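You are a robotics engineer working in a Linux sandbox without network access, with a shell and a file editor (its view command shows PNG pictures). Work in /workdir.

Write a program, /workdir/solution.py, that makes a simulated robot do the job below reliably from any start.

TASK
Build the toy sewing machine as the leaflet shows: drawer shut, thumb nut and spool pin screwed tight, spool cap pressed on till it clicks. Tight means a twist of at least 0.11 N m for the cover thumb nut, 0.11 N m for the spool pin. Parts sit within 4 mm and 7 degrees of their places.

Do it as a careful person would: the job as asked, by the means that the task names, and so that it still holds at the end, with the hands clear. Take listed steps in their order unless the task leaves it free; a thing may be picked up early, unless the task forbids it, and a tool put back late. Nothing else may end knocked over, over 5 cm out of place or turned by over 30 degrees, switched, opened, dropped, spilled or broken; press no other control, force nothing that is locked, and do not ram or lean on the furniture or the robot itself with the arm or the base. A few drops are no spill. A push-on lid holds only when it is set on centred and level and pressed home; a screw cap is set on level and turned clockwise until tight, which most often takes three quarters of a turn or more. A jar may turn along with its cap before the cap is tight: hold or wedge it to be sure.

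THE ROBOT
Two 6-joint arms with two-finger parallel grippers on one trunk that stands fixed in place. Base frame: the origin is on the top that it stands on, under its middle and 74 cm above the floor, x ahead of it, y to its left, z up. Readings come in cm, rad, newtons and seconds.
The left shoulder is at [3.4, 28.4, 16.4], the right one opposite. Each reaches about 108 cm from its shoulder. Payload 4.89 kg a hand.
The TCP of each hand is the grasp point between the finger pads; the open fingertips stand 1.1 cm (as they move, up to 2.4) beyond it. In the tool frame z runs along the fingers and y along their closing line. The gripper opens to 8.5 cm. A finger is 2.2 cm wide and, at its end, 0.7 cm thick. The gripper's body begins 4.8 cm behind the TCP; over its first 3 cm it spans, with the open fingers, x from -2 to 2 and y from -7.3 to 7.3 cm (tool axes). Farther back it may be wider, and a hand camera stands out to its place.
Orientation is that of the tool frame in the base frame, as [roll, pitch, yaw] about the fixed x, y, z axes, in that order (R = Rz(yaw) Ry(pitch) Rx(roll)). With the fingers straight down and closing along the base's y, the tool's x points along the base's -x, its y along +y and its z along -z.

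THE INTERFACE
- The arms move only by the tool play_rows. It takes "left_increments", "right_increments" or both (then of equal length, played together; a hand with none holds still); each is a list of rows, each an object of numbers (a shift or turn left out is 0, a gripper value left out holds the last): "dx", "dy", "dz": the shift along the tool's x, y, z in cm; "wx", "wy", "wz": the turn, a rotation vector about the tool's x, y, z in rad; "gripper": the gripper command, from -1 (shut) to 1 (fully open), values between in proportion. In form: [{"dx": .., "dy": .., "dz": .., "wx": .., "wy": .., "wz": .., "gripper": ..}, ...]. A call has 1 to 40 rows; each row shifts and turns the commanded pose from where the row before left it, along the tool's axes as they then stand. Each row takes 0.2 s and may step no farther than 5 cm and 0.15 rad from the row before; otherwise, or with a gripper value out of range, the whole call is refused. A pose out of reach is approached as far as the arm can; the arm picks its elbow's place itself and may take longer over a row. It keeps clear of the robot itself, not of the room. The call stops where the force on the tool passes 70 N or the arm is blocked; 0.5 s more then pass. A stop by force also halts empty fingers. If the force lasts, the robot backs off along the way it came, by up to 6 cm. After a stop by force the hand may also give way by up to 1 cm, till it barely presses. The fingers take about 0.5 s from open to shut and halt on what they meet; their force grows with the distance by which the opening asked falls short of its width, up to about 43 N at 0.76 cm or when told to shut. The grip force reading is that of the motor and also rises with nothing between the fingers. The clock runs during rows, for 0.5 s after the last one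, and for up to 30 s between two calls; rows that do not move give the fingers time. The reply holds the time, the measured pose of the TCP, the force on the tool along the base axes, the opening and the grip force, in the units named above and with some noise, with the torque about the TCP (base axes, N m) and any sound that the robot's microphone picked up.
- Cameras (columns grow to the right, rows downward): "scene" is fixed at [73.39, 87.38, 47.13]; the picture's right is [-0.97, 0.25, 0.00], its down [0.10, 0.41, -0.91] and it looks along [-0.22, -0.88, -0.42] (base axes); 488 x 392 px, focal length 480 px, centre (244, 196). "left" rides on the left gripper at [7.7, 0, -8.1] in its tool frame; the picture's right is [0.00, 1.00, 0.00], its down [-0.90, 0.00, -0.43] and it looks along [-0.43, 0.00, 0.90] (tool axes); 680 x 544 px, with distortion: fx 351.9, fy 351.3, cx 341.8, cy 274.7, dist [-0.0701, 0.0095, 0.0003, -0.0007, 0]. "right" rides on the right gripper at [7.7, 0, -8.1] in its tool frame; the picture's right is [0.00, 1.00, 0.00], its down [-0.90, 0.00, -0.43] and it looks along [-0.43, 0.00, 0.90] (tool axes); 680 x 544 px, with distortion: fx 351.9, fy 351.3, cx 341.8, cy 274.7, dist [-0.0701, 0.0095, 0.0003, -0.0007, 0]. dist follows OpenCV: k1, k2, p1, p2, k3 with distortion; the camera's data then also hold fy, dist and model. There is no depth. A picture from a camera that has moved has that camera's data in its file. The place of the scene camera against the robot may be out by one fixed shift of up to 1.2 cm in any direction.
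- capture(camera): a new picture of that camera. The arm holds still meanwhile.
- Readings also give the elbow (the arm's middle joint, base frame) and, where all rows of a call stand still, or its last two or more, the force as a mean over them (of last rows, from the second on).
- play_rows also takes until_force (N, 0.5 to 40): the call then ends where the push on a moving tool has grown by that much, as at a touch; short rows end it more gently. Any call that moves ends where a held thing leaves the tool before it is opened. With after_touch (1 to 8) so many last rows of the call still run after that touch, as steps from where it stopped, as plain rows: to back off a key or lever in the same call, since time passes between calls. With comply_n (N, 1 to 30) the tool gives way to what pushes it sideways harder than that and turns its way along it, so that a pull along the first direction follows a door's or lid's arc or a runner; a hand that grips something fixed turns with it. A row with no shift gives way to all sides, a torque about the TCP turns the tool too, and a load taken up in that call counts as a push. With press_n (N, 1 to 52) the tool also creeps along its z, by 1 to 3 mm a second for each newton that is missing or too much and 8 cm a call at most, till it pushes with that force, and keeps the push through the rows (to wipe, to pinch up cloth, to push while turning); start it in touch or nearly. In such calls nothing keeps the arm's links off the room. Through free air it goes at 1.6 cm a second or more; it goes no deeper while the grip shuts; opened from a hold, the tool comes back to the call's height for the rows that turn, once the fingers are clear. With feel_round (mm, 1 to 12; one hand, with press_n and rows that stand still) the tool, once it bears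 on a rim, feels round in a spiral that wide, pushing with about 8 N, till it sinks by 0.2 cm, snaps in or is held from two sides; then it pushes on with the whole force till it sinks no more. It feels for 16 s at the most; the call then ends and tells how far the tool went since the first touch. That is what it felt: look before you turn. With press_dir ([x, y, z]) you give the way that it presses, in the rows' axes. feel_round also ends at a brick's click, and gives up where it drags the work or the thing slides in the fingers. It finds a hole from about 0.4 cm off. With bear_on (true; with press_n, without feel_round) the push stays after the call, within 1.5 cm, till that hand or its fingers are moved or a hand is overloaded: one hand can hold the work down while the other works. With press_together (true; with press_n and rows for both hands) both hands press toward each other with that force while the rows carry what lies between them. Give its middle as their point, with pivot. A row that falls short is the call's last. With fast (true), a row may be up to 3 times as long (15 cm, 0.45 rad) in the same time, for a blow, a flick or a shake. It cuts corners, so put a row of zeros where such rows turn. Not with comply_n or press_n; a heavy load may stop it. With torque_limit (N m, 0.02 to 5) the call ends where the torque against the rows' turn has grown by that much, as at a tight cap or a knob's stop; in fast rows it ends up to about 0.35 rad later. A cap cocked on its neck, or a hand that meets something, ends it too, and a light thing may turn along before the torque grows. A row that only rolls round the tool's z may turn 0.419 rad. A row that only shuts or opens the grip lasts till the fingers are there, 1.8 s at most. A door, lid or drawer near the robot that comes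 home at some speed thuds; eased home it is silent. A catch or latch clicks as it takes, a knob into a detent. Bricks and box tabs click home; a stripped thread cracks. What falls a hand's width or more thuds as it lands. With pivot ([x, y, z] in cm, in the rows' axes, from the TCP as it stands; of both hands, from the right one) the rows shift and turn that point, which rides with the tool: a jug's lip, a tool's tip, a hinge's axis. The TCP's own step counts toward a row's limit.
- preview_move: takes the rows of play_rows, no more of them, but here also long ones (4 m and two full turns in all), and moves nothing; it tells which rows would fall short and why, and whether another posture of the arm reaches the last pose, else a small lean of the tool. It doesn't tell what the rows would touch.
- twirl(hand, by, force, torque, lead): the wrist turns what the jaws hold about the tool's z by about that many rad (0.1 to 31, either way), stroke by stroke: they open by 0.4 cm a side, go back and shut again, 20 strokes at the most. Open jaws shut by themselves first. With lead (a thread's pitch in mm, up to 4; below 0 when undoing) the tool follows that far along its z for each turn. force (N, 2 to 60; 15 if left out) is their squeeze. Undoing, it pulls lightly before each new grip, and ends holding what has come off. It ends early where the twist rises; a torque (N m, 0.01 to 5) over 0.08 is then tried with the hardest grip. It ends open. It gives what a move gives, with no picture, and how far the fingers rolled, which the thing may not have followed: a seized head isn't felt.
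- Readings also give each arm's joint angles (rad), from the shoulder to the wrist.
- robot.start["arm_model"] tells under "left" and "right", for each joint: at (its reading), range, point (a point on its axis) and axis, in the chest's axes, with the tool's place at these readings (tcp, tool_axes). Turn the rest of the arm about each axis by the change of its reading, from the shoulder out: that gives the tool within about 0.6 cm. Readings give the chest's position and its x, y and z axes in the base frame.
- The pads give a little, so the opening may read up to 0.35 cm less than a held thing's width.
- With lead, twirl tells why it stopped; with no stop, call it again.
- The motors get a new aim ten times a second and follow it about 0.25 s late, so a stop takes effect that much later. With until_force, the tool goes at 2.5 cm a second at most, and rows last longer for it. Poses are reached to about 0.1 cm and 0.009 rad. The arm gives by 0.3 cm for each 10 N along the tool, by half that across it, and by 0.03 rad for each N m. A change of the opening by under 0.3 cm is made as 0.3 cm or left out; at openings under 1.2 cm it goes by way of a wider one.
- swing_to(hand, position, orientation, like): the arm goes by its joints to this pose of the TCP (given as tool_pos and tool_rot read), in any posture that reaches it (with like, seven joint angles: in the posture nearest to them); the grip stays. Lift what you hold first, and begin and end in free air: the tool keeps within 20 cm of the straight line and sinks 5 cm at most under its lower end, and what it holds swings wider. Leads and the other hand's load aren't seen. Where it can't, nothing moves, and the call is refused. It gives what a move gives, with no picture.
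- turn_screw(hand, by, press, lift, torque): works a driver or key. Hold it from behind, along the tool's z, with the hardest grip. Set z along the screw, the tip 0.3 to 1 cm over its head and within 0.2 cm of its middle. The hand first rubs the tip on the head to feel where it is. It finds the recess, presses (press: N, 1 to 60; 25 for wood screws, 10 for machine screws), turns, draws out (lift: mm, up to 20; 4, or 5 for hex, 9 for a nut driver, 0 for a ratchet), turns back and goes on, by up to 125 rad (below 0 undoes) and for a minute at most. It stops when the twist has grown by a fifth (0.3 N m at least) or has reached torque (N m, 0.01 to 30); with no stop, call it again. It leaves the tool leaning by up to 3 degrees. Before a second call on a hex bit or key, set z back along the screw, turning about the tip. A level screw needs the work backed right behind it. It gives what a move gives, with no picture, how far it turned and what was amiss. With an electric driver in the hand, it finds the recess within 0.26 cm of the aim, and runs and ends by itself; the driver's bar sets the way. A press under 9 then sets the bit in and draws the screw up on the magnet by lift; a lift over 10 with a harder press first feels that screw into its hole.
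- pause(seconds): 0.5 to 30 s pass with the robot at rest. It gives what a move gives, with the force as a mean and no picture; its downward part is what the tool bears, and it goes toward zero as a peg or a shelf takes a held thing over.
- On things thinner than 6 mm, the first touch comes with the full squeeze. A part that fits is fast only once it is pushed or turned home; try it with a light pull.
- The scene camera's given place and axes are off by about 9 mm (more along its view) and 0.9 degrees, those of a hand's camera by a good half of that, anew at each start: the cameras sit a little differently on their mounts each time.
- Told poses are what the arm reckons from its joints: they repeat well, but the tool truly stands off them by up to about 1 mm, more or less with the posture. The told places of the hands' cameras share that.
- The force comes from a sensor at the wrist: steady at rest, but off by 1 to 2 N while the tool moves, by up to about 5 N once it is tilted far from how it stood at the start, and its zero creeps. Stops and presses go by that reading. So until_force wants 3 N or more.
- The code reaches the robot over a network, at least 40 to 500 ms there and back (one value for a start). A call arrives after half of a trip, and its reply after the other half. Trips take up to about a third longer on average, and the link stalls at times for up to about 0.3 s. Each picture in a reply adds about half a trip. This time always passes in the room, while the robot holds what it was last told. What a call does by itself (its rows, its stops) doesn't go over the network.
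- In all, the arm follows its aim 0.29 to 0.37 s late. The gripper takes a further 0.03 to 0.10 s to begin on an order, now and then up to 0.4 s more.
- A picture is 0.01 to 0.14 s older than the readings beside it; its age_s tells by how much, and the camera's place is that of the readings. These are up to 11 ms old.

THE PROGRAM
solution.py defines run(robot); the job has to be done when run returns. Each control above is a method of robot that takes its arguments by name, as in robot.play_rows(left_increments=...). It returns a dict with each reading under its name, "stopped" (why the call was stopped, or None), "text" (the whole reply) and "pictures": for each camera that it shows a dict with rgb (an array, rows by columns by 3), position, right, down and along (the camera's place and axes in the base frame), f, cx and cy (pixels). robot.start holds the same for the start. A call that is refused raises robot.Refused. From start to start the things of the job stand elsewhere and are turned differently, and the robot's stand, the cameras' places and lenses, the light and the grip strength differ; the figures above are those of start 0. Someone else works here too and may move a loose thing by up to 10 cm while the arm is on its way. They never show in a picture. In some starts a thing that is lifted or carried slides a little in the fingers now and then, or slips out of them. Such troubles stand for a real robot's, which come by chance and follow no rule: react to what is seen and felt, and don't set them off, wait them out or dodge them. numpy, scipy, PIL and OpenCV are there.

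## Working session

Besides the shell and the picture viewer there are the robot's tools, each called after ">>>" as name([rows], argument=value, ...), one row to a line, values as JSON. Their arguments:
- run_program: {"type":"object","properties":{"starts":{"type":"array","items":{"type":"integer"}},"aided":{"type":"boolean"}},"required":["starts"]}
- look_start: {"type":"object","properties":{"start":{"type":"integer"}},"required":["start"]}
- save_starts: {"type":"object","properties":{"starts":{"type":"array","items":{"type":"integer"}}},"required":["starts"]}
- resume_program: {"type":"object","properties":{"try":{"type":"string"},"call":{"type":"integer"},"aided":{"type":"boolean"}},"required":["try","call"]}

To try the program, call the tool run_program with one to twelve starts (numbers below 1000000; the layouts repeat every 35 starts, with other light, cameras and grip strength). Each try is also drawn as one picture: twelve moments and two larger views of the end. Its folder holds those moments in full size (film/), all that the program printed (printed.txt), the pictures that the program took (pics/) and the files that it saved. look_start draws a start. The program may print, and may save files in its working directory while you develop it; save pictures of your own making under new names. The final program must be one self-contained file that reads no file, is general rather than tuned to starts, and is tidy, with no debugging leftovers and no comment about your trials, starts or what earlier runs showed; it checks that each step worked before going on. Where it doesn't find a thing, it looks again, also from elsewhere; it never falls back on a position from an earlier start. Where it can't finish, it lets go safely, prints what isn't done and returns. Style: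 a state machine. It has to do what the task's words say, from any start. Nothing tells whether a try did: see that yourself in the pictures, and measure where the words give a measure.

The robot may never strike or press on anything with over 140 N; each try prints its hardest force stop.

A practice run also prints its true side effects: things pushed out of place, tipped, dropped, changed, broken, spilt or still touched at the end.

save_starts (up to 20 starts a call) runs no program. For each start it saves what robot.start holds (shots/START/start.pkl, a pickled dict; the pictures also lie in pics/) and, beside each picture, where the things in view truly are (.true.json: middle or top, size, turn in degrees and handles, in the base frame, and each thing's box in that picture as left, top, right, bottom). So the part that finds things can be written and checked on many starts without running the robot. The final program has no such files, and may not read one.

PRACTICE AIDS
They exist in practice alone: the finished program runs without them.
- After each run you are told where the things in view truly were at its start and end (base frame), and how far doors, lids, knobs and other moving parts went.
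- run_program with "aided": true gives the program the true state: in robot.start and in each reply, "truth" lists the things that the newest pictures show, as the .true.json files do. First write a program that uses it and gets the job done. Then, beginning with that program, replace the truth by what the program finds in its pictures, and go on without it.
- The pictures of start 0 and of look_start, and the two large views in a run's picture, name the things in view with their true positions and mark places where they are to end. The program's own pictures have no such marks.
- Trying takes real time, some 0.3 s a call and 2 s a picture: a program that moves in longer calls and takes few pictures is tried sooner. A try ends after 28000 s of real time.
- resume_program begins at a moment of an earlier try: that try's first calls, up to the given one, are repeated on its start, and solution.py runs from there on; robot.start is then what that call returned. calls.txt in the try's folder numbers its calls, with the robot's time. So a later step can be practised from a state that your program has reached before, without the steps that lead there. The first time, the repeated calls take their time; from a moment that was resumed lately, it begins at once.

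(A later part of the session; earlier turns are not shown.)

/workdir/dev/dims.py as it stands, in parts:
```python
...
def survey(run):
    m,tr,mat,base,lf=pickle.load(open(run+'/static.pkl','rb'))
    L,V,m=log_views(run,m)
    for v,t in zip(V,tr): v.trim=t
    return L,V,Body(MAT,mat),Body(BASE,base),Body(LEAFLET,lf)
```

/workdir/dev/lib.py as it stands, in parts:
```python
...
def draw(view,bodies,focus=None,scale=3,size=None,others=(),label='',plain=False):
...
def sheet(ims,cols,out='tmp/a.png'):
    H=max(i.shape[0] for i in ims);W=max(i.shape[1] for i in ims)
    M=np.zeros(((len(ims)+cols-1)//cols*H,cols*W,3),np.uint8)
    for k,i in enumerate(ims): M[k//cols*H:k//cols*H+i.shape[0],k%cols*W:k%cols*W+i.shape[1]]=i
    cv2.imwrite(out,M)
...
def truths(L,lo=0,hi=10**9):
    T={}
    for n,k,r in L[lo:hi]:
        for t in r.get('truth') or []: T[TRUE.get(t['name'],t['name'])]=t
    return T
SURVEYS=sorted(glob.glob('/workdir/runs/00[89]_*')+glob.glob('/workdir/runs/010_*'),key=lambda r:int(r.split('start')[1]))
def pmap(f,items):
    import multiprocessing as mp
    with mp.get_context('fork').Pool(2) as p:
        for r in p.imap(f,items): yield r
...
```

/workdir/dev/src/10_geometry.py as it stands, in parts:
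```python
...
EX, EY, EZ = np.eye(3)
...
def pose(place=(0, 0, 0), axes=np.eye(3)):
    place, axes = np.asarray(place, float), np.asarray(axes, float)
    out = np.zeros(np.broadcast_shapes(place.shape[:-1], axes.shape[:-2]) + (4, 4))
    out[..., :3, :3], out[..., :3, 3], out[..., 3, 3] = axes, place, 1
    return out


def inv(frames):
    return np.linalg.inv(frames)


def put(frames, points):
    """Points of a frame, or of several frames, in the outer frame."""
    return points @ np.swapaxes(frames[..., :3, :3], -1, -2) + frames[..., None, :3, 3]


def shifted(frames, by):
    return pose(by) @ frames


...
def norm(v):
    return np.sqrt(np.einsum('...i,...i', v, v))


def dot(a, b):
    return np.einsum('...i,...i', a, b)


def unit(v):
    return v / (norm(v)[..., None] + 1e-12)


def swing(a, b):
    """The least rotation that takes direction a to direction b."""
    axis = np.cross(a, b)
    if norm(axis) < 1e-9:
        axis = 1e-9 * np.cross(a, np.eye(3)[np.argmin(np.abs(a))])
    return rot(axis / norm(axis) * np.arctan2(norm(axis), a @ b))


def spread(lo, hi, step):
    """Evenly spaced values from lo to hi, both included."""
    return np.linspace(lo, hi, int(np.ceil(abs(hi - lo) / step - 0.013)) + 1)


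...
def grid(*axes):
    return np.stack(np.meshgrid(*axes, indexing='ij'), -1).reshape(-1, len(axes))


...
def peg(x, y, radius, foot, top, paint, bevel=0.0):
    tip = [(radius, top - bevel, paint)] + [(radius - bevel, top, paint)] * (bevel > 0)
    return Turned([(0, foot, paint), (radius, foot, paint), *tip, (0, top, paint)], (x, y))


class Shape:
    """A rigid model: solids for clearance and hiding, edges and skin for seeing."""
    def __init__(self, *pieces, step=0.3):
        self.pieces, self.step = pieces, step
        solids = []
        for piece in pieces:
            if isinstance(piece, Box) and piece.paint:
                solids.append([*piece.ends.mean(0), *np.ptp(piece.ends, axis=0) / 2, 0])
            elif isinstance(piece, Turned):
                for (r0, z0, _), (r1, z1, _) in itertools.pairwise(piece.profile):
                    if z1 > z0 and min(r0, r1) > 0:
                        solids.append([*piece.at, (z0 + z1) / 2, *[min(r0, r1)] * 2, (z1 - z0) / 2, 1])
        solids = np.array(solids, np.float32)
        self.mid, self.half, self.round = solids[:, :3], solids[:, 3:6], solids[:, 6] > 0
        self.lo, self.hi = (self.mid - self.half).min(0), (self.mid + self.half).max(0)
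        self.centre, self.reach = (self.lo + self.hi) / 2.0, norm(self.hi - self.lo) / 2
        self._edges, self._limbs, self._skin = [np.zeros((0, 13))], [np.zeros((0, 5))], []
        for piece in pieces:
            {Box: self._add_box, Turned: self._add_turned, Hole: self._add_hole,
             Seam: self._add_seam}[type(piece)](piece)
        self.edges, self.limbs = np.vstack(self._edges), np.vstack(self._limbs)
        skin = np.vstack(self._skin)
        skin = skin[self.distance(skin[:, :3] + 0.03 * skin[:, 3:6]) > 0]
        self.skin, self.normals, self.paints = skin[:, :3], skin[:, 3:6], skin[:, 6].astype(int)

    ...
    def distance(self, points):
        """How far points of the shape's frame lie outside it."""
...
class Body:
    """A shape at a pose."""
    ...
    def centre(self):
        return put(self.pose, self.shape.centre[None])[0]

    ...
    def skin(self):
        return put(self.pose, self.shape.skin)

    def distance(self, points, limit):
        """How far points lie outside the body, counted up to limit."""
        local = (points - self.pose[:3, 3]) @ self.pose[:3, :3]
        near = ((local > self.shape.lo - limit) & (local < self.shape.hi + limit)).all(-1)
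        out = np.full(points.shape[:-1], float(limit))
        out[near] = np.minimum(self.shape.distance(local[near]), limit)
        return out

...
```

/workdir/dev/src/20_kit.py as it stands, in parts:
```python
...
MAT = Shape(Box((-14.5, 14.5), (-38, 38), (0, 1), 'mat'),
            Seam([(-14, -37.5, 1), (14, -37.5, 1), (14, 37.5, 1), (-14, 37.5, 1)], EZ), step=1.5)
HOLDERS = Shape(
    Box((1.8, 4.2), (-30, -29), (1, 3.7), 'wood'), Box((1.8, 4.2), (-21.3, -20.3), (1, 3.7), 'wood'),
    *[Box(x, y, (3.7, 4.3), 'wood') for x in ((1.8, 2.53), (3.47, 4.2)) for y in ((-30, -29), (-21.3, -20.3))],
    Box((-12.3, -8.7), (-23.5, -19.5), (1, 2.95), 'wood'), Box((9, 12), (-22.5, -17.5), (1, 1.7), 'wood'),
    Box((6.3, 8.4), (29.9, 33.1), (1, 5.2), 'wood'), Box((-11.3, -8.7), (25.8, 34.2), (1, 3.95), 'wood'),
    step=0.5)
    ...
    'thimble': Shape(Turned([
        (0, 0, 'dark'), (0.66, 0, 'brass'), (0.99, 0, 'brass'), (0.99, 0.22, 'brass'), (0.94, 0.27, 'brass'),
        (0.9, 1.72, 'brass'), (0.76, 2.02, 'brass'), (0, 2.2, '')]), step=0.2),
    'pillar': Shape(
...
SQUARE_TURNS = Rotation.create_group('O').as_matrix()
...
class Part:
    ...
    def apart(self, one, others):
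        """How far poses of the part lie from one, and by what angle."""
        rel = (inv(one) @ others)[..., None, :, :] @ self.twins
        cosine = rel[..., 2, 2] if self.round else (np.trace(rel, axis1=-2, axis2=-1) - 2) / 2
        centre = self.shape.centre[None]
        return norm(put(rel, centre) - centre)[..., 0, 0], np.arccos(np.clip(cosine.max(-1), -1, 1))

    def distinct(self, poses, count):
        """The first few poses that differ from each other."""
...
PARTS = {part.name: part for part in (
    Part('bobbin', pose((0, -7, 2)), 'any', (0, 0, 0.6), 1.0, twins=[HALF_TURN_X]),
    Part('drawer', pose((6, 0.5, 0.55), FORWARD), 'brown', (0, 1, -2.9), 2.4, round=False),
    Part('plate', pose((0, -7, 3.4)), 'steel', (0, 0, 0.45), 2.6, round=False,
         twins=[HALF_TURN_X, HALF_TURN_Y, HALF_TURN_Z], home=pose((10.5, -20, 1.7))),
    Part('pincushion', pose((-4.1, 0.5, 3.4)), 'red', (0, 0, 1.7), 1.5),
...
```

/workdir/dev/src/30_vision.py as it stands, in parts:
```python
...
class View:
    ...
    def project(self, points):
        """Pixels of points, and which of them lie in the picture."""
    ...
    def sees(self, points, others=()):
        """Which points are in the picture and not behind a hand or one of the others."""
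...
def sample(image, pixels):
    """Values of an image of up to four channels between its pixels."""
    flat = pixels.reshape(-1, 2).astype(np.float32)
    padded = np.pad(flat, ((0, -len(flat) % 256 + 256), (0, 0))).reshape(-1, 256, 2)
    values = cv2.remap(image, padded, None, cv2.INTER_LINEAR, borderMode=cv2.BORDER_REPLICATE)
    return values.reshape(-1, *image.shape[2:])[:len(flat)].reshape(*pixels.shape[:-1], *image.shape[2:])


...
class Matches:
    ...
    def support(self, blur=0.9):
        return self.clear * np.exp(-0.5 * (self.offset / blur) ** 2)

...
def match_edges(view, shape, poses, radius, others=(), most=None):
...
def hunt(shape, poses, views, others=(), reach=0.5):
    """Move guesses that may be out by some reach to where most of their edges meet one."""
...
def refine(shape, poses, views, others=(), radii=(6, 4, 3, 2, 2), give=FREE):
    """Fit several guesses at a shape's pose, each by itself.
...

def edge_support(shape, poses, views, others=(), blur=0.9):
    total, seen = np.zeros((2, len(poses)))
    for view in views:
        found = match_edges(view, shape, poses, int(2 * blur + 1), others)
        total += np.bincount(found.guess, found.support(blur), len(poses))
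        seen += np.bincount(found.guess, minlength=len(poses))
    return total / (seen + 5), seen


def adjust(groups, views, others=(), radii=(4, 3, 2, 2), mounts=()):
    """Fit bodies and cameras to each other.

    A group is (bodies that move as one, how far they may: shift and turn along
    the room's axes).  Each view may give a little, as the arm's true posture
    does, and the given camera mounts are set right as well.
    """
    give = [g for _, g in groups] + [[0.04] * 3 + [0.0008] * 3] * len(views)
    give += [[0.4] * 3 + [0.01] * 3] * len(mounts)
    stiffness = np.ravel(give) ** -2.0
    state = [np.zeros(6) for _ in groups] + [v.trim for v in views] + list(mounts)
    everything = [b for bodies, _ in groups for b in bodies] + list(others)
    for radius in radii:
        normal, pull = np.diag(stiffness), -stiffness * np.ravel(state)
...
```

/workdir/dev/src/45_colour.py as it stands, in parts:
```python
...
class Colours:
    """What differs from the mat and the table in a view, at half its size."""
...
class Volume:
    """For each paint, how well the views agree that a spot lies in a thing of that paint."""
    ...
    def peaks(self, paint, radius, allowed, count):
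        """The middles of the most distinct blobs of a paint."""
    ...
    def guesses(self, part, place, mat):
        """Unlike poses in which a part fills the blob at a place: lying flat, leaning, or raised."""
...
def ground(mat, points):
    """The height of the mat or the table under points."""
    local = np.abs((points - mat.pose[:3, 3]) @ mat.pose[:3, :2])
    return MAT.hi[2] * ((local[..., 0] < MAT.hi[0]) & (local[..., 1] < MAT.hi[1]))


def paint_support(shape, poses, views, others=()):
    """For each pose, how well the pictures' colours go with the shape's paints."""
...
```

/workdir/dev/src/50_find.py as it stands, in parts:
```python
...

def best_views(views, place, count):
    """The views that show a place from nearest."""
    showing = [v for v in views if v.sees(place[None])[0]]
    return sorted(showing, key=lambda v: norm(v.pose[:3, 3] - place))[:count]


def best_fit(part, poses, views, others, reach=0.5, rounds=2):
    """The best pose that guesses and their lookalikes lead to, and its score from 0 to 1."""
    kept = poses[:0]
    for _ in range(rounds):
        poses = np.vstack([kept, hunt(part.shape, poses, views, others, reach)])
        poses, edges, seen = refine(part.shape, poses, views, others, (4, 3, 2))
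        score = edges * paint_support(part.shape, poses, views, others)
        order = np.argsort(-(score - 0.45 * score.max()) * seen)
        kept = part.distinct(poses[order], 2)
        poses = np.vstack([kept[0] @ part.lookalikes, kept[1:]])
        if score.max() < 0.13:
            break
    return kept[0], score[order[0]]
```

View /workdir/tmp/a.png

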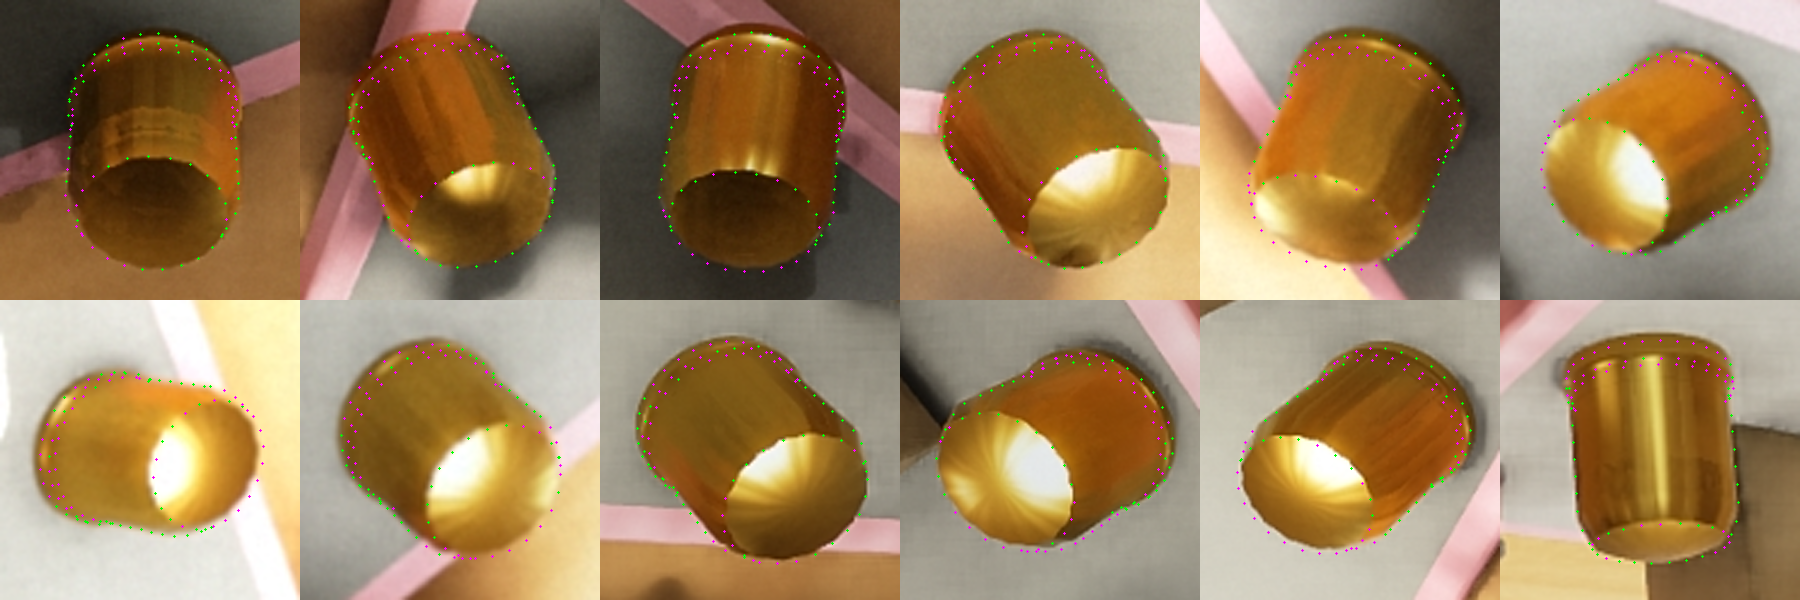

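```bash
cd /workdir && python3 - <<'E'
p='dev/src/20_kit.py';s=open(p).read()
s=s.replace("""(0.99, 0, 'brass'), (0.99, 0.22, 'brass'), (0.94, 0.27, 'brass'),
        (0.9, 1.72, 'brass'), (0.76, 2.02, 'brass'), (0, 2.2, '')]""","""(1.01, 0, 'brass'), (1.01, 0.16, 'brass'), (0.94, 0.26, 'brass'),
        (0.9, 1.72, 'brass'), (0.75, 1.99, 'brass'), (0.2, 2.18, 'brass'), (0, 2.2, '')]""")
open(p,'w').write(s)
p='dev/src/50_find.py';s=open(p).read().rstrip()+'''


def overlap(one, another):
    """Whether two bodies take up much of the same room."""
    if norm(one.centre - another.centre) > one.shape.reach + another.shape.reach:
        return False
    return any((a.distance(b.skin[::3], 1) < 0.1).mean() > 0.42 for a, b in ((one, another), (another, one)))


class Search:
    """Looks for parts in a set of views, keeping every sighting until the best ones fit together."""

    SURE, LEAST = 0.36, 0.22

    def __init__(self, views, names, bodies):
        self.views, self.names, self.mat = views, names, bodies['mat']
        self.known = [body for name, body in bodies.items() if name not in names]
        self.sightings, self.tried = [], {name: [] for name in names}

    def best(self, least):
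        """For as many parts as may be, a sighting that clashes with no better one."""
        chosen = {}
        for score, name, body in sorted(self.sightings, key=lambda s: -s[0] * s[2].shape.reach ** 0.3):
            if score > least and name not in chosen and not any(overlap(body, b) for b in chosen.values()):
                chosen[name] = body
        return chosen

    def consider(self, name, poses, **options):
        part = PARTS[name]
        views = best_views(self.views, put(poses[0], part.heart[None])[0], 5)
        if not views:
            return None
        fitted, score = best_fit(part, poses, views, self.known, **options)
        body = Body(part.shape, fitted)
        if score < 0.13 or any((b.distance(body.skin[::3], 1) < -0.3).mean() > 0.3 for b in self.known):
            return None
        self.sightings.append((score, name, body))
        return body

    def consider_rivals(self, body):
        """Try the other parts of about that size in a body's place."""
        for name in self.names:
            part = PARTS[name]
            if part.shape is not body.shape and np.abs(part.shape.size - body.shape.size).max() < 1.1:
                turned = pose(body.centre, body.pose[:3, :3] @ SQUARE_TURNS) @ pose(-part.shape.centre)
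                self.consider(name, part.distinct(turned, 6))

    def scan(self, lo, hi, counts):
        """Try the blobs between two corners, more of them in each round, for the parts still in doubt."""
        for view in self.views:
            view.colours = view.colours or Colours(view, self.mat)
        for count in counts:
            sure = self.best(self.SURE)
            wanted = [PARTS[name] for name in self.names if name not in sure]
            if not wanted:
                break
            known = [body for body in self.known if body is not self.mat] + list(sure.values())
            volume = Volume(self.views, known, sorted({part.paint for part in wanted}), lo, hi)
            for part in wanted:
                for place in volume.peaks(part.paint, part.girth, volume.seen, count):
                    if part.name in self.best(self.SURE) or any(norm(place - p) < 0.5 for p in self.tried[part.name]):
                        continue
                    self.tried[part.name].append(place)
                    body = self.consider(part.name, volume.guesses(part, place, self.mat))
                    if body:
                        self.consider_rivals(body)
        return self.best(self.LEAST)


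def find_clutter(views, mat, known):
    """Posts that stand for whatever wide thing, such as a cloth, lies on the table beside the mat."""
    for view in views:
        view.colours = Colours(view, mat)
    spots = put(mat.pose, grid(spread(-34, 20, 1), spread(-70, 70, 1), [3]))
    total, count = np.zeros((2, len(spots)))
    for view in views:
        seen = view.sees(spots, known)
        plain = np.max([view.colours.like[paint] for paint in ('mat', 'wood', 'pink', 'brown', 'cream')], 0)
        total[seen] += sample(np.float32(plain < 0.3), view.project(spots[seen])[0] / 2)
        count[seen] += 1
    odd = ((total > 0.6 * count) & (mat.distance(spots, 9) > 3)).reshape(55, -1)
    wide = ndimage.binary_opening(ndimage.binary_closing(odd), np.ones((7, 7)))
    posts = [peg(x, y, 3, 0, 8, 'yellow') for x, y, _ in spots.reshape(55, -1, 3)[::4, ::4][wide[::4, ::4]]]
    return Body(Shape(*posts, step=3), pose()) if posts else None


'''
open(p,'w').write(s)
p='dev/src/10_geometry.py';s=open(p).read()
s=s.replace("        self.centre, self.reach = (self.lo + self.hi) / 2.0, norm(self.hi - self.lo) / 2\n","        self.centre, self.size = (self.lo + self.hi) / 2.0, self.hi - self.lo\n        self.reach = norm(self.size) / 2\n")
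open(p,'w').write(s)
E
cat dev/t_static.py | head -30
cat > dev/t_find.py <<'E'
import sys;sys.path.insert(0,'dev')
from dims import *
def one(i):
    run=SURVEYS[i];L,V,mat,base,lf=survey(run);T=truths(L);P=pickle.load(open(run+'/parts.pkl','rb'));t=time.time()
    B=dict(mat=mat,base=base,leaflet=lf,holders=Body(HOLDERS,mat.pose))
    c=find_clutter(V,mat,[lf])
    if c: B['clutter']=c
    S=Search(V,list(PARTS),B)
    for n,p in PARTS.items():
        if p.home is not None: S.consider(n,(mat.pose@p.home)[None],reach=.3,rounds=2)
    F=S.scan(mat.pose[:3,3]+[-33,-53,.3],mat.pose[:3,3]+[25,53,13],(2,4,8))
    out=f'{i} {time.time()-t:.0f}s '+(f'cloth {c.shape.lo[:2]-mat.pose[:2,3]} {c.shape.hi[:2]-mat.pose[:2,3]}' if c else 'no cloth')
    for n,p in PARTS.items():
        if n not in F: out+=f' | MISS {n}';continue
        sc=[s for s,k,b in S.sightings if b is F[n]][0];d,a=p.apart(P[n],F[n].pose)
        if d>.45 or a>.2: out+=f' | BAD {n} {sc:.2f} d{d:.1f} a{a:.2f}'
        elif sc<.36: out+=f' | low {n} {sc:.2f}'
    return out
np.set_printoptions(precision=0)
for r in pmap(one,[int(a) for a in sys.argv[1:]] or range(25)): print(r,flush=True)
E
```

```text
import sys;sys.path.insert(0,'dev')
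from lib import *
def f(run):
    L,V,m=log_views(run);T=truths(L);t=time.time()
    off=np.array(T['plate']['centre'])-[59.5,-15,0];off[2]=0
    mat,base=find_mat_and_base(V,list(m.values()))
    lf,sup=find_leaflet(V,mat)
    pickle.dump((m,[v.trim for v in V],mat.pose,base.pose,lf.pose),open(run+'/static.pkl','wb'))
    return ' '.join(map(str,[run[-7:],base.pose[:3,3]-off-[45.5,5,1],rotvec(base.pose[:3,:3])[2].round(3),mat.pose[:3,3]-off-[49,5,0],np.array([edge_support(b.shape,b.pose[None],V[k:k+7])[0][0] for b in(base,mat) for k in(0,7)]).round(2),'leaf',lf.pose[:3,3].round(1),Rotation.from_matrix(lf.pose[:3,:3]).as_euler('xyz',degrees=True)[1:].round(1),round(sup,2),round(time.time()-t)]))
for r in pmap(f,SURVEYS): print(r)
```

```bash
cd /workdir && python3 dev/t_static.py | tail -4 | cut -c1-200 && time python3 dev/t_find.py
```

```text
start21 [ 0.014 -0.018  0.002] 0.0 [ 0.    -0.035 -0.003] [0.62 0.66 0.65 0.62] leaf [32.1  8.9  0.5] [-30.   -1.2] 0.77 5
start22 [-0.034 -0.03   0.003] -0.0 [-0.05  -0.018 -0.004] [0.68 0.64 0.73 0.68] leaf [29.  -1.7  0.5] [-30.    8.3] 0.81 5
start23 [-0.043 -0.069  0.003] -0.0 [-0.071 -0.078 -0.004] [0.64 0.63 0.64 0.6 ] leaf [27.7  1.2  0.5] [-30.    5.2] 0.81 5
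start35 [-0.001 -0.064  0.004] 0.0 [-0.04  -0.044 -0.006] [0.64 0.57 0.62 0.53] leaf [26.6  4.3  0.5] [-30.   -3.6] 0.66 5
0 25s cloth [-25. -61.] [ -3. -43.]
1 36s cloth [-25. -65.] [ -3. -39.]
2 40s cloth [-25. -61.] [ -3. -43.] | MISS bobbin | low pincushion 0.31 | BAD cap 0.54 d0.3 a3.14
3 26s cloth [-25. -65.] [ -3. -39.]
4 25s cloth [-25. -65.] [ -3. -43.] | BAD pincushion 0.39 d0.2 a0.23 | BAD thimble 0.47 d1.8 a3.11 | BAD cap 0.48 d0.2 a0.25
5 40s cloth [-25. -65.] [-3. 69.] | BAD pincushion 0.42 d0.2 a0.27 | BAD thimble 0.50 d0.1 a2.83
6 31s cloth [-26. -65.] [ -4. -43.] | BAD cap 0.53 d0.2 a3.13
7 47s cloth [-33. -65.] [-3. 69.]
8 35s cloth [-25. -61.] [ -3. -43.] | BAD cap 0.54 d0.3 a3.13
9 27s cloth [-25. -65.] [ -3. -43.]
10 33s cloth [-29. -65.] [-3. 69.] | BAD thimble 0.42 d0.3 a2.62
11 41s cloth [-25. -65.] [ -3. -39.] | low presser bar 0.33
12 35s cloth [-25. -65.] [ -3. -43.] | low bobbin 0.30
13 28s cloth [-25. -61.] [ -3. -39.]
14 32s cloth [-25. -65.] [ -3. -43.] | BAD bobbin 0.29 d75.9 a0.73 | BAD cover 0.37 d2.2 a3.14
15 44s cloth [-25. -65.] [ -3. -39.] | low pincushion 0.36 | low presser bar 0.33
16 48s cloth [-25. -65.] [21. 69.] | BAD bobbin 0.38 d56.8 a1.49
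17 23s cloth [-25. -65.] [ -3. -43.]
18 33s cloth [-25. -65.] [ -3. -43.] | BAD bobbin 0.33 d69.4 a1.53
19 37s cloth [-25. -65.] [ -3. -43.] | BAD pincushion 0.43 d0.1 a0.23 | low thimble 0.35 | BAD cap 0.51 d0.3 a3.12
20 34s cloth [-25. -65.] [ -3. -43.] | BAD pincushion 0.27 d0.2 a0.60
21 25s cloth [-21. -65.] [ -3. -43.] | BAD cap 0.56 d0.2 a3.11
22 51s cloth [-25. -65.] [ -3. -39.] | BAD bobbin 0.37 d30.6 a1.56 | low pincushion 0.35
23 87s cloth [-25. -65.] [21. 69.] | BAD pincushion 0.35 d0.2 a0.27 | low knob 0.31 | BAD presser bar 0.35 d27.7 a1.57 | BAD cap 0.47 d0.3 a3.11
24 24s cloth [-25. -65.] [ -3. -43.]
real	7m48.935s
user	15m8.065s
sys	0m2.544s
```

```bash
cd /workdir && python3 - <<'E'
p='dev/t_find.py';s=open(p).read()
s=s.replace("""d,a=p.apart(P[n],F[n].pose)
        if d>.45 or a>.2: out+=f' | BAD {n} {sc:.2f} d{d:.1f} a{a:.2f}'""","""d,a=p.apart(P[n],F[n].pose);d=norm(F[n].centre-T[n]['centre'])
        if n in('cap','thimble','pincushion'): a=abs(np.arccos(F[n].pose[2,2])-np.radians(T[n]['tilt']))
        if d>.45 or a>.2:
            out+=f' | BAD {n} {sc:.2f} d{d:.1f} a{a:.2f} at {F[n].centre-mat.pose[:3,3]}'
            for b in (F[n],Body(p.shape,P[n])): ims+=[draw(v,[b],b,size=150,label=f'{i} {n}') for v in best_views(V,b.centre,2)]""")
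s=s.replace("if n not in F: out+=f' | MISS {n}';continue","if n not in F:\n            out+=f' | MISS {n}';b=Body(p.shape,P[n]);ims+=[draw(v,[b],b,size=150,label=f'{i} {n}') for v in best_views(V,b.centre,4)];continue")
s=s.replace("    out=f'{i} ","    ims=[];out=f'{i} ").replace("    return out\n","    return out,ims\nI=[]\n").replace("for r in pmap","for r,ims in pmap").replace("print(r,flush=True)","print(r,flush=True);I+=ims\nif I: sheet(I,12)")
open(p,'w').write(s)
E
sed -i 's/odd = ((total > 0.6 \* count) \&/odd = ((total > 0.5 * count + 0.6) \&/' dev/src/50_find.py
time python3 dev/t_find.py 2 4 5 10 14 16 18 20 22 23 6 19
```

```text
2 40s cloth [-25. -61.] [ -3. -43.] | MISS bobbin | low pincushion 0.31 | BAD cap 0.54 d0.3 a3.14 at [10.  7.  1.]
4 24s cloth [-25. -61.] [ -3. -43.] | BAD pincushion 0.39 d0.3 a0.23 at [-13.   8.   3.] | BAD thimble 0.47 d2.0 a3.11 at [-2. 15.  0.] | BAD cap 0.48 d0.1 a0.25 at [11.  5.  2.]
5 39s cloth [-25. -65.] [-3. 69.] | BAD pincushion 0.42 d0.4 a0.28 at [-4. 28.  3.]
10 27s cloth [-25. -61.] [ -3. -43.]
14 34s cloth [-25. -65.] [ -3. -43.] | BAD bobbin 0.29 d75.8 a0.73 at [-10. -37.   0.] | BAD cover 0.37 d2.2 a3.14 at [ -4. -28.   2.]
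16 37s cloth [-25. -65.] [ -3. -43.] | BAD bobbin 0.38 d56.8 a1.49 at [ -9. -38.  -0.]
18 33s cloth [-25. -61.] [ -3. -43.] | BAD bobbin 0.33 d69.3 a1.53 at [-25. -28.   2.]
20 34s cloth [-25. -65.] [ -3. -43.] | BAD pincushion 0.27 d0.2 a0.32 at [16.  6.  2.]
22 53s cloth [-25. -65.] [ -3. -39.] | BAD bobbin 0.37 d30.6 a1.56 at [14. 21. -0.] | low pincushion 0.35
23 75s cloth [-25. -65.] [21. 61.] | BAD pincushion 0.35 d0.3 a0.28 at [14. -4.  3.] | low knob 0.31 | BAD presser bar 0.35 d27.7 a1.57 at [14. 20.  1.] | BAD cap 0.47 d0.3 a3.11 at [8. 7. 1.]
6 31s cloth [-26. -65.] [ -4. -43.] | BAD cap 0.53 d0.3 a3.13 at [ 6. -5.  1.]
19 37s cloth [-25. -65.] [ -3. -43.] | BAD pincushion 0.43 d0.2 a0.23 at [12. 38.  3.] | low thimble 0.35 | BAD cap 0.51 d0.3 a3.12 at [10.  0.  1.]
real	4m13.780s
user	7m44.785s
sys	0m1.858s
```

View /workdir/tmp/a.png

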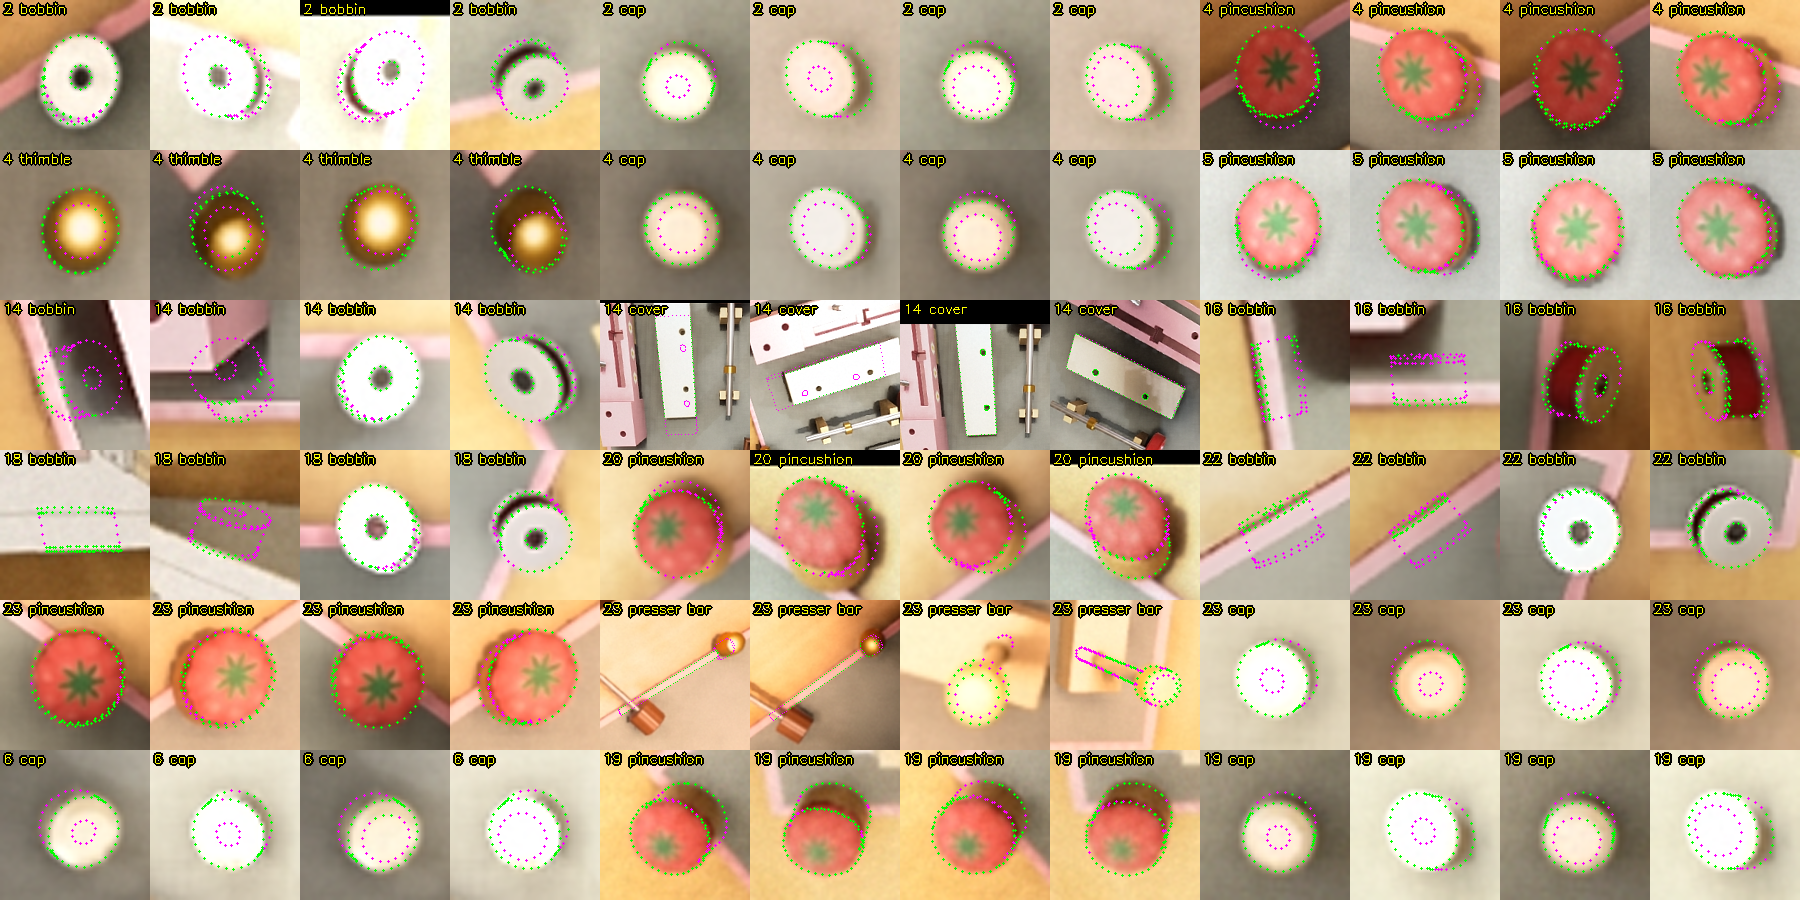

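```bash
cd /workdir && python3 - <<'E'
p='dev/src/30_vision.py';s=open(p).read()
a=s.index("def edge_support");b=s.index("def adjust")
s=s[:a]+'''def edge_support(shape, poses, views, others=(), blur=0.9):
    """For each pose, the share of its edges that is borne out, and how many points were in view.

    The direction with the least support weighs most, so that a long straight
    line does not pass for a thing.
    """
    borne, seen = np.zeros((2, len(poses), 3, 3))
    for view in views:
        found = match_edges(view, shape, poses, int(2 * blur + 1), others)
        across = unit(found.slope)
        square = (across[:, :, None] * across[:, None]).reshape(-1, 9)
        own = found.guess == np.arange(len(poses))[:, None]
        borne += ((own * found.support(blur)) @ square).reshape(-1, 3, 3)
        seen += (own @ square).reshape(-1, 3, 3)
    count = np.trace(seen, axis1=1, axis2=2)
    mean = np.trace(borne, axis1=1, axis2=2) / (count + 5)
    floor = (1 + 0.01 * count)[:, None, None] * np.eye(3)
    least = np.linalg.eigvals(np.linalg.solve(seen + floor, borne + floor * mean[:, None, None])).real.min(1)
    return np.sqrt(mean * np.abs(least)), count


'''+s[b:]
open(p,'w').write(s)
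p='dev/src/50_find.py';s=open(p).read()
a=s.index("def best_views");b=s.index("def overlap")
s=s[:a]+'''def best_views(views, place, count):
    """A few views that show a place from near and from different sides."""
    showing, chosen = [v for v in views if v.sees(place[None])[0]], []
    sights = np.reshape([v.pose[:3, 3] - place for v in showing], (-1, 3))
    cost = np.log(norm(sights))
    for _ in range(min(count, len(showing))):
        best = np.argmin(cost)
        chosen.append(showing[best])
        cost += 0.4 * np.exp(12 * (unit(sights) @ unit(sights[best]) - 1))
        cost[best] = np.inf
    return chosen


def hovering(shape, poses, others):
    """How far poses stand off the table and the other bodies; below 0 they are sunk into one."""
    points = put(poses, shape.skin[::3])
    gaps = np.min([points[..., 2]] + [body.distance(points, 1) for body in others if body.shape is MAT], 0).min(1)
    for body in others:
        gaps = np.minimum(gaps, np.maximum(body.distance(points, 1).min(1), 0))
    return gaps


def settled(shape, frame, others):
    """A pose set square to the level and down on what is beneath it."""
    up = SQUARE_TURNS[:, 2] @ frame[:3, :3].T
    middle = pose(put(frame, shape.centre[None])[0])
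    frame = middle @ pose(axes=swing(up[np.argmax(up[:, 2])], EZ)) @ inv(middle) @ frame
    return shifted(frame, -EZ * hovering(shape, frame[None], others))


def best_fit(part, poses, views, others, reach=0.5, rounds=2):
    """The best pose at rest that guesses and their lookalikes lead to, and its score from 0 to 1."""
    kept = poses[:0]
    for _ in range(rounds):
        poses = np.vstack([kept, hunt(part.shape, poses, views, others, reach)])
        poses, edges, seen = refine(part.shape, poses, views, others, (4, 3, 2))
        resting = 0.55 + 0.45 * np.exp(-0.5 * (hovering(part.shape, poses, others) / 0.27) ** 2)
        score = edges * resting * paint_support(part.shape, poses, views, others)
        order = np.argsort(-(score - 0.45 * score.max()) * seen)
        best = part.distinct(poses[order], 2)
        poses = np.vstack([best[0] @ part.lookalikes, best[1:]])
        kept = np.array([*best, *[settled(part.shape, frame, others) for frame in poses]])
        if score.max() < 0.1:
            break
    return best[0], score[order[0]]


'''+s[b:]
s=s.replace("part.heart[None])[0], 5)","part.heart[None])[0], 6)").replace("SURE, LEAST = 0.36, 0.22","SURE, LEAST = 0.3, 0.18")
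open(p,'w').write(s)
E
sed -i 's/sc<.36/sc<.3/' dev/t_find.py
time python3 dev/t_find.py 2 4 5 10 14 16 18 20 22 23 6 19
```

```text
2 43s cloth [-25. -61.] [ -3. -43.] | MISS bobbin | low pincushion 0.29
4 32s cloth [-25. -61.] [ -3. -43.]
5 48s cloth [-25. -65.] [-3. 69.] | BAD pincushion 0.36 d0.4 a0.20 at [-4. 28.  3.]
10 31s cloth [-25. -61.] [ -3. -43.]
14 33s cloth [-25. -65.] [ -3. -43.] | BAD bobbin 0.19 d67.3 a1.49 at [-20. -25.   2.]
16 42s cloth [-25. -65.] [ -3. -43.] | low bobbin 0.23
18 36s cloth [-25. -61.] [ -3. -43.] | MISS bobbin
20 37s cloth [-25. -65.] [ -3. -43.] | low pincushion 0.25
22 45s cloth [-25. -65.] [ -3. -39.]
23 73s cloth [-25. -65.] [21. 61.] | low knob 0.30 | low presser bar 0.30
6 36s cloth [-26. -65.] [ -4. -43.]
19 27s cloth [-25. -65.] [ -3. -43.] | BAD pincushion 0.42 d0.2 a0.23 at [12. 38.  3.]
real	4m15.768s
user	8m2.922s
sys	0m1.714s
```

```bash
cd /workdir && python3 - <<'E'
p='dev/src/50_find.py';s=open(p).read()
a=s.index("def overlap")
s=s[:a]+'''def find_rings(part, views, mat, lo, hi, count):
    """Upright poses at which the views show circles like a round part's top."""
    step, found = 0.1, []
    xs, ys = (np.arange(a, b, 2 * step) for a, b in zip(lo[:2], hi[:2]))
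    cells = grid(*[np.arange(-20, 21) * step] * 2).reshape(41, 41, 2) @ [1j, 1]
    rims = {r for r, z, _ in part.shape.pieces[0].profile if r > 0 and z > part.shape.hi[2] - 0.01}
    kernel = sum(np.exp(-0.5 * ((abs(cells) - r) / step) ** 2) / r for r in rims) * np.exp(2j * np.angle(cells))
    for floor in (0, MAT.hi[2]):
        plan, total = grid(xs, ys, [floor + part.shape.hi[2]]), 0
        for view in views:
            pixels, inside = view.project(plan)
            pixels = cv2.pyrUp(np.float32(np.where(inside[:, None], pixels, -1e5)).reshape(len(xs), -1, 2))
            image = cv2.remap(view.rgb, pixels, None, cv2.INTER_LINEAR)
            gx, gy = (cv2.Sobel(image, cv2.CV_32F, a, 1 - a, scale=1 / 8) for a in (1, 0))
            xx, xy, yy = dot(gx, gx), dot(gx, gy), dot(gy, gy)
            total += np.array([(xx - yy) / (xx + yy + 40), 2 * xy / (xx + yy + 40), pixels[..., 0] > 0])
        score = sum(cv2.filter2D(t / (total[2] + 1), -1, k) for t, k in zip(total, (kernel.real, kernel.imag)))
        score = score[::2, ::2] * (ground(mat, plan) == floor).reshape(len(xs), -1)
        for i, j in zip(*np.nonzero(score == ndimage.maximum_filter(score, 15))):
            found.append((-score[i, j], xs[i], ys[j], floor))
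    return pose(np.array(sorted(found))[:count, 1:])


'''+s[a:]
s=s.replace("""            for part in wanted:
                for place in""","""            for part in wanted:
                if part.paint == 'any' and not self.tried[part.name]:
                    for upright in find_rings(part, self.views, self.mat, lo, hi, 3):
                        self.consider(part.name, upright[None], reach=0.3)
                for place in""")
s=s.replace("    def consider(self, name, poses, **options):","    def consider(self, name, poses, rivals=True, **options):")
s=s.replace("""        if not views:
            return None
""","""        if not views:
            return
""").replace("""            return None
        self.sightings.append((score, name, body))
        return body
""","""            return
        self.sightings.append((score, name, body))
        if rivals:
            self.consider_rivals(body)
""").replace("part.distinct(turned, 6))","part.distinct(turned, 6), rivals=False)").replace("""                    body = self.consider(part.name, volume.guesses(part, place, self.mat))
                    if body:
                        self.consider_rivals(body)
""","""                    self.consider(part.name, volume.guesses(part, place, self.mat))
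""")
s=s.replace("np.nonzero(score == ndimage.maximum_filter(score, 15))","np.nonzero((score == ndimage.maximum_filter(score, 15)) & (score > 0))").replace("pose(np.array(sorted(found))[:count, 1:])","pose(np.reshape(sorted(found), (-1, 4))[:count, 1:])")
open(p,'w').write(s)
E
time python3 dev/t_find.py 2 14 18 16; (python3 dev/t_find.py > tmp/find_all.txt 2>&1 &)
```

```text
2 34s cloth [-25. -61.] [ -3. -43.] | low pincushion 0.29
14 27s cloth [-25. -65.] [ -3. -43.]
18 27s cloth [-25. -61.] [ -3. -43.]
16 47s cloth [-25. -65.] [ -3. -43.] | low bobbin 0.23
real	1m23.092s
user	2m15.266s
sys	0m1.464s
```

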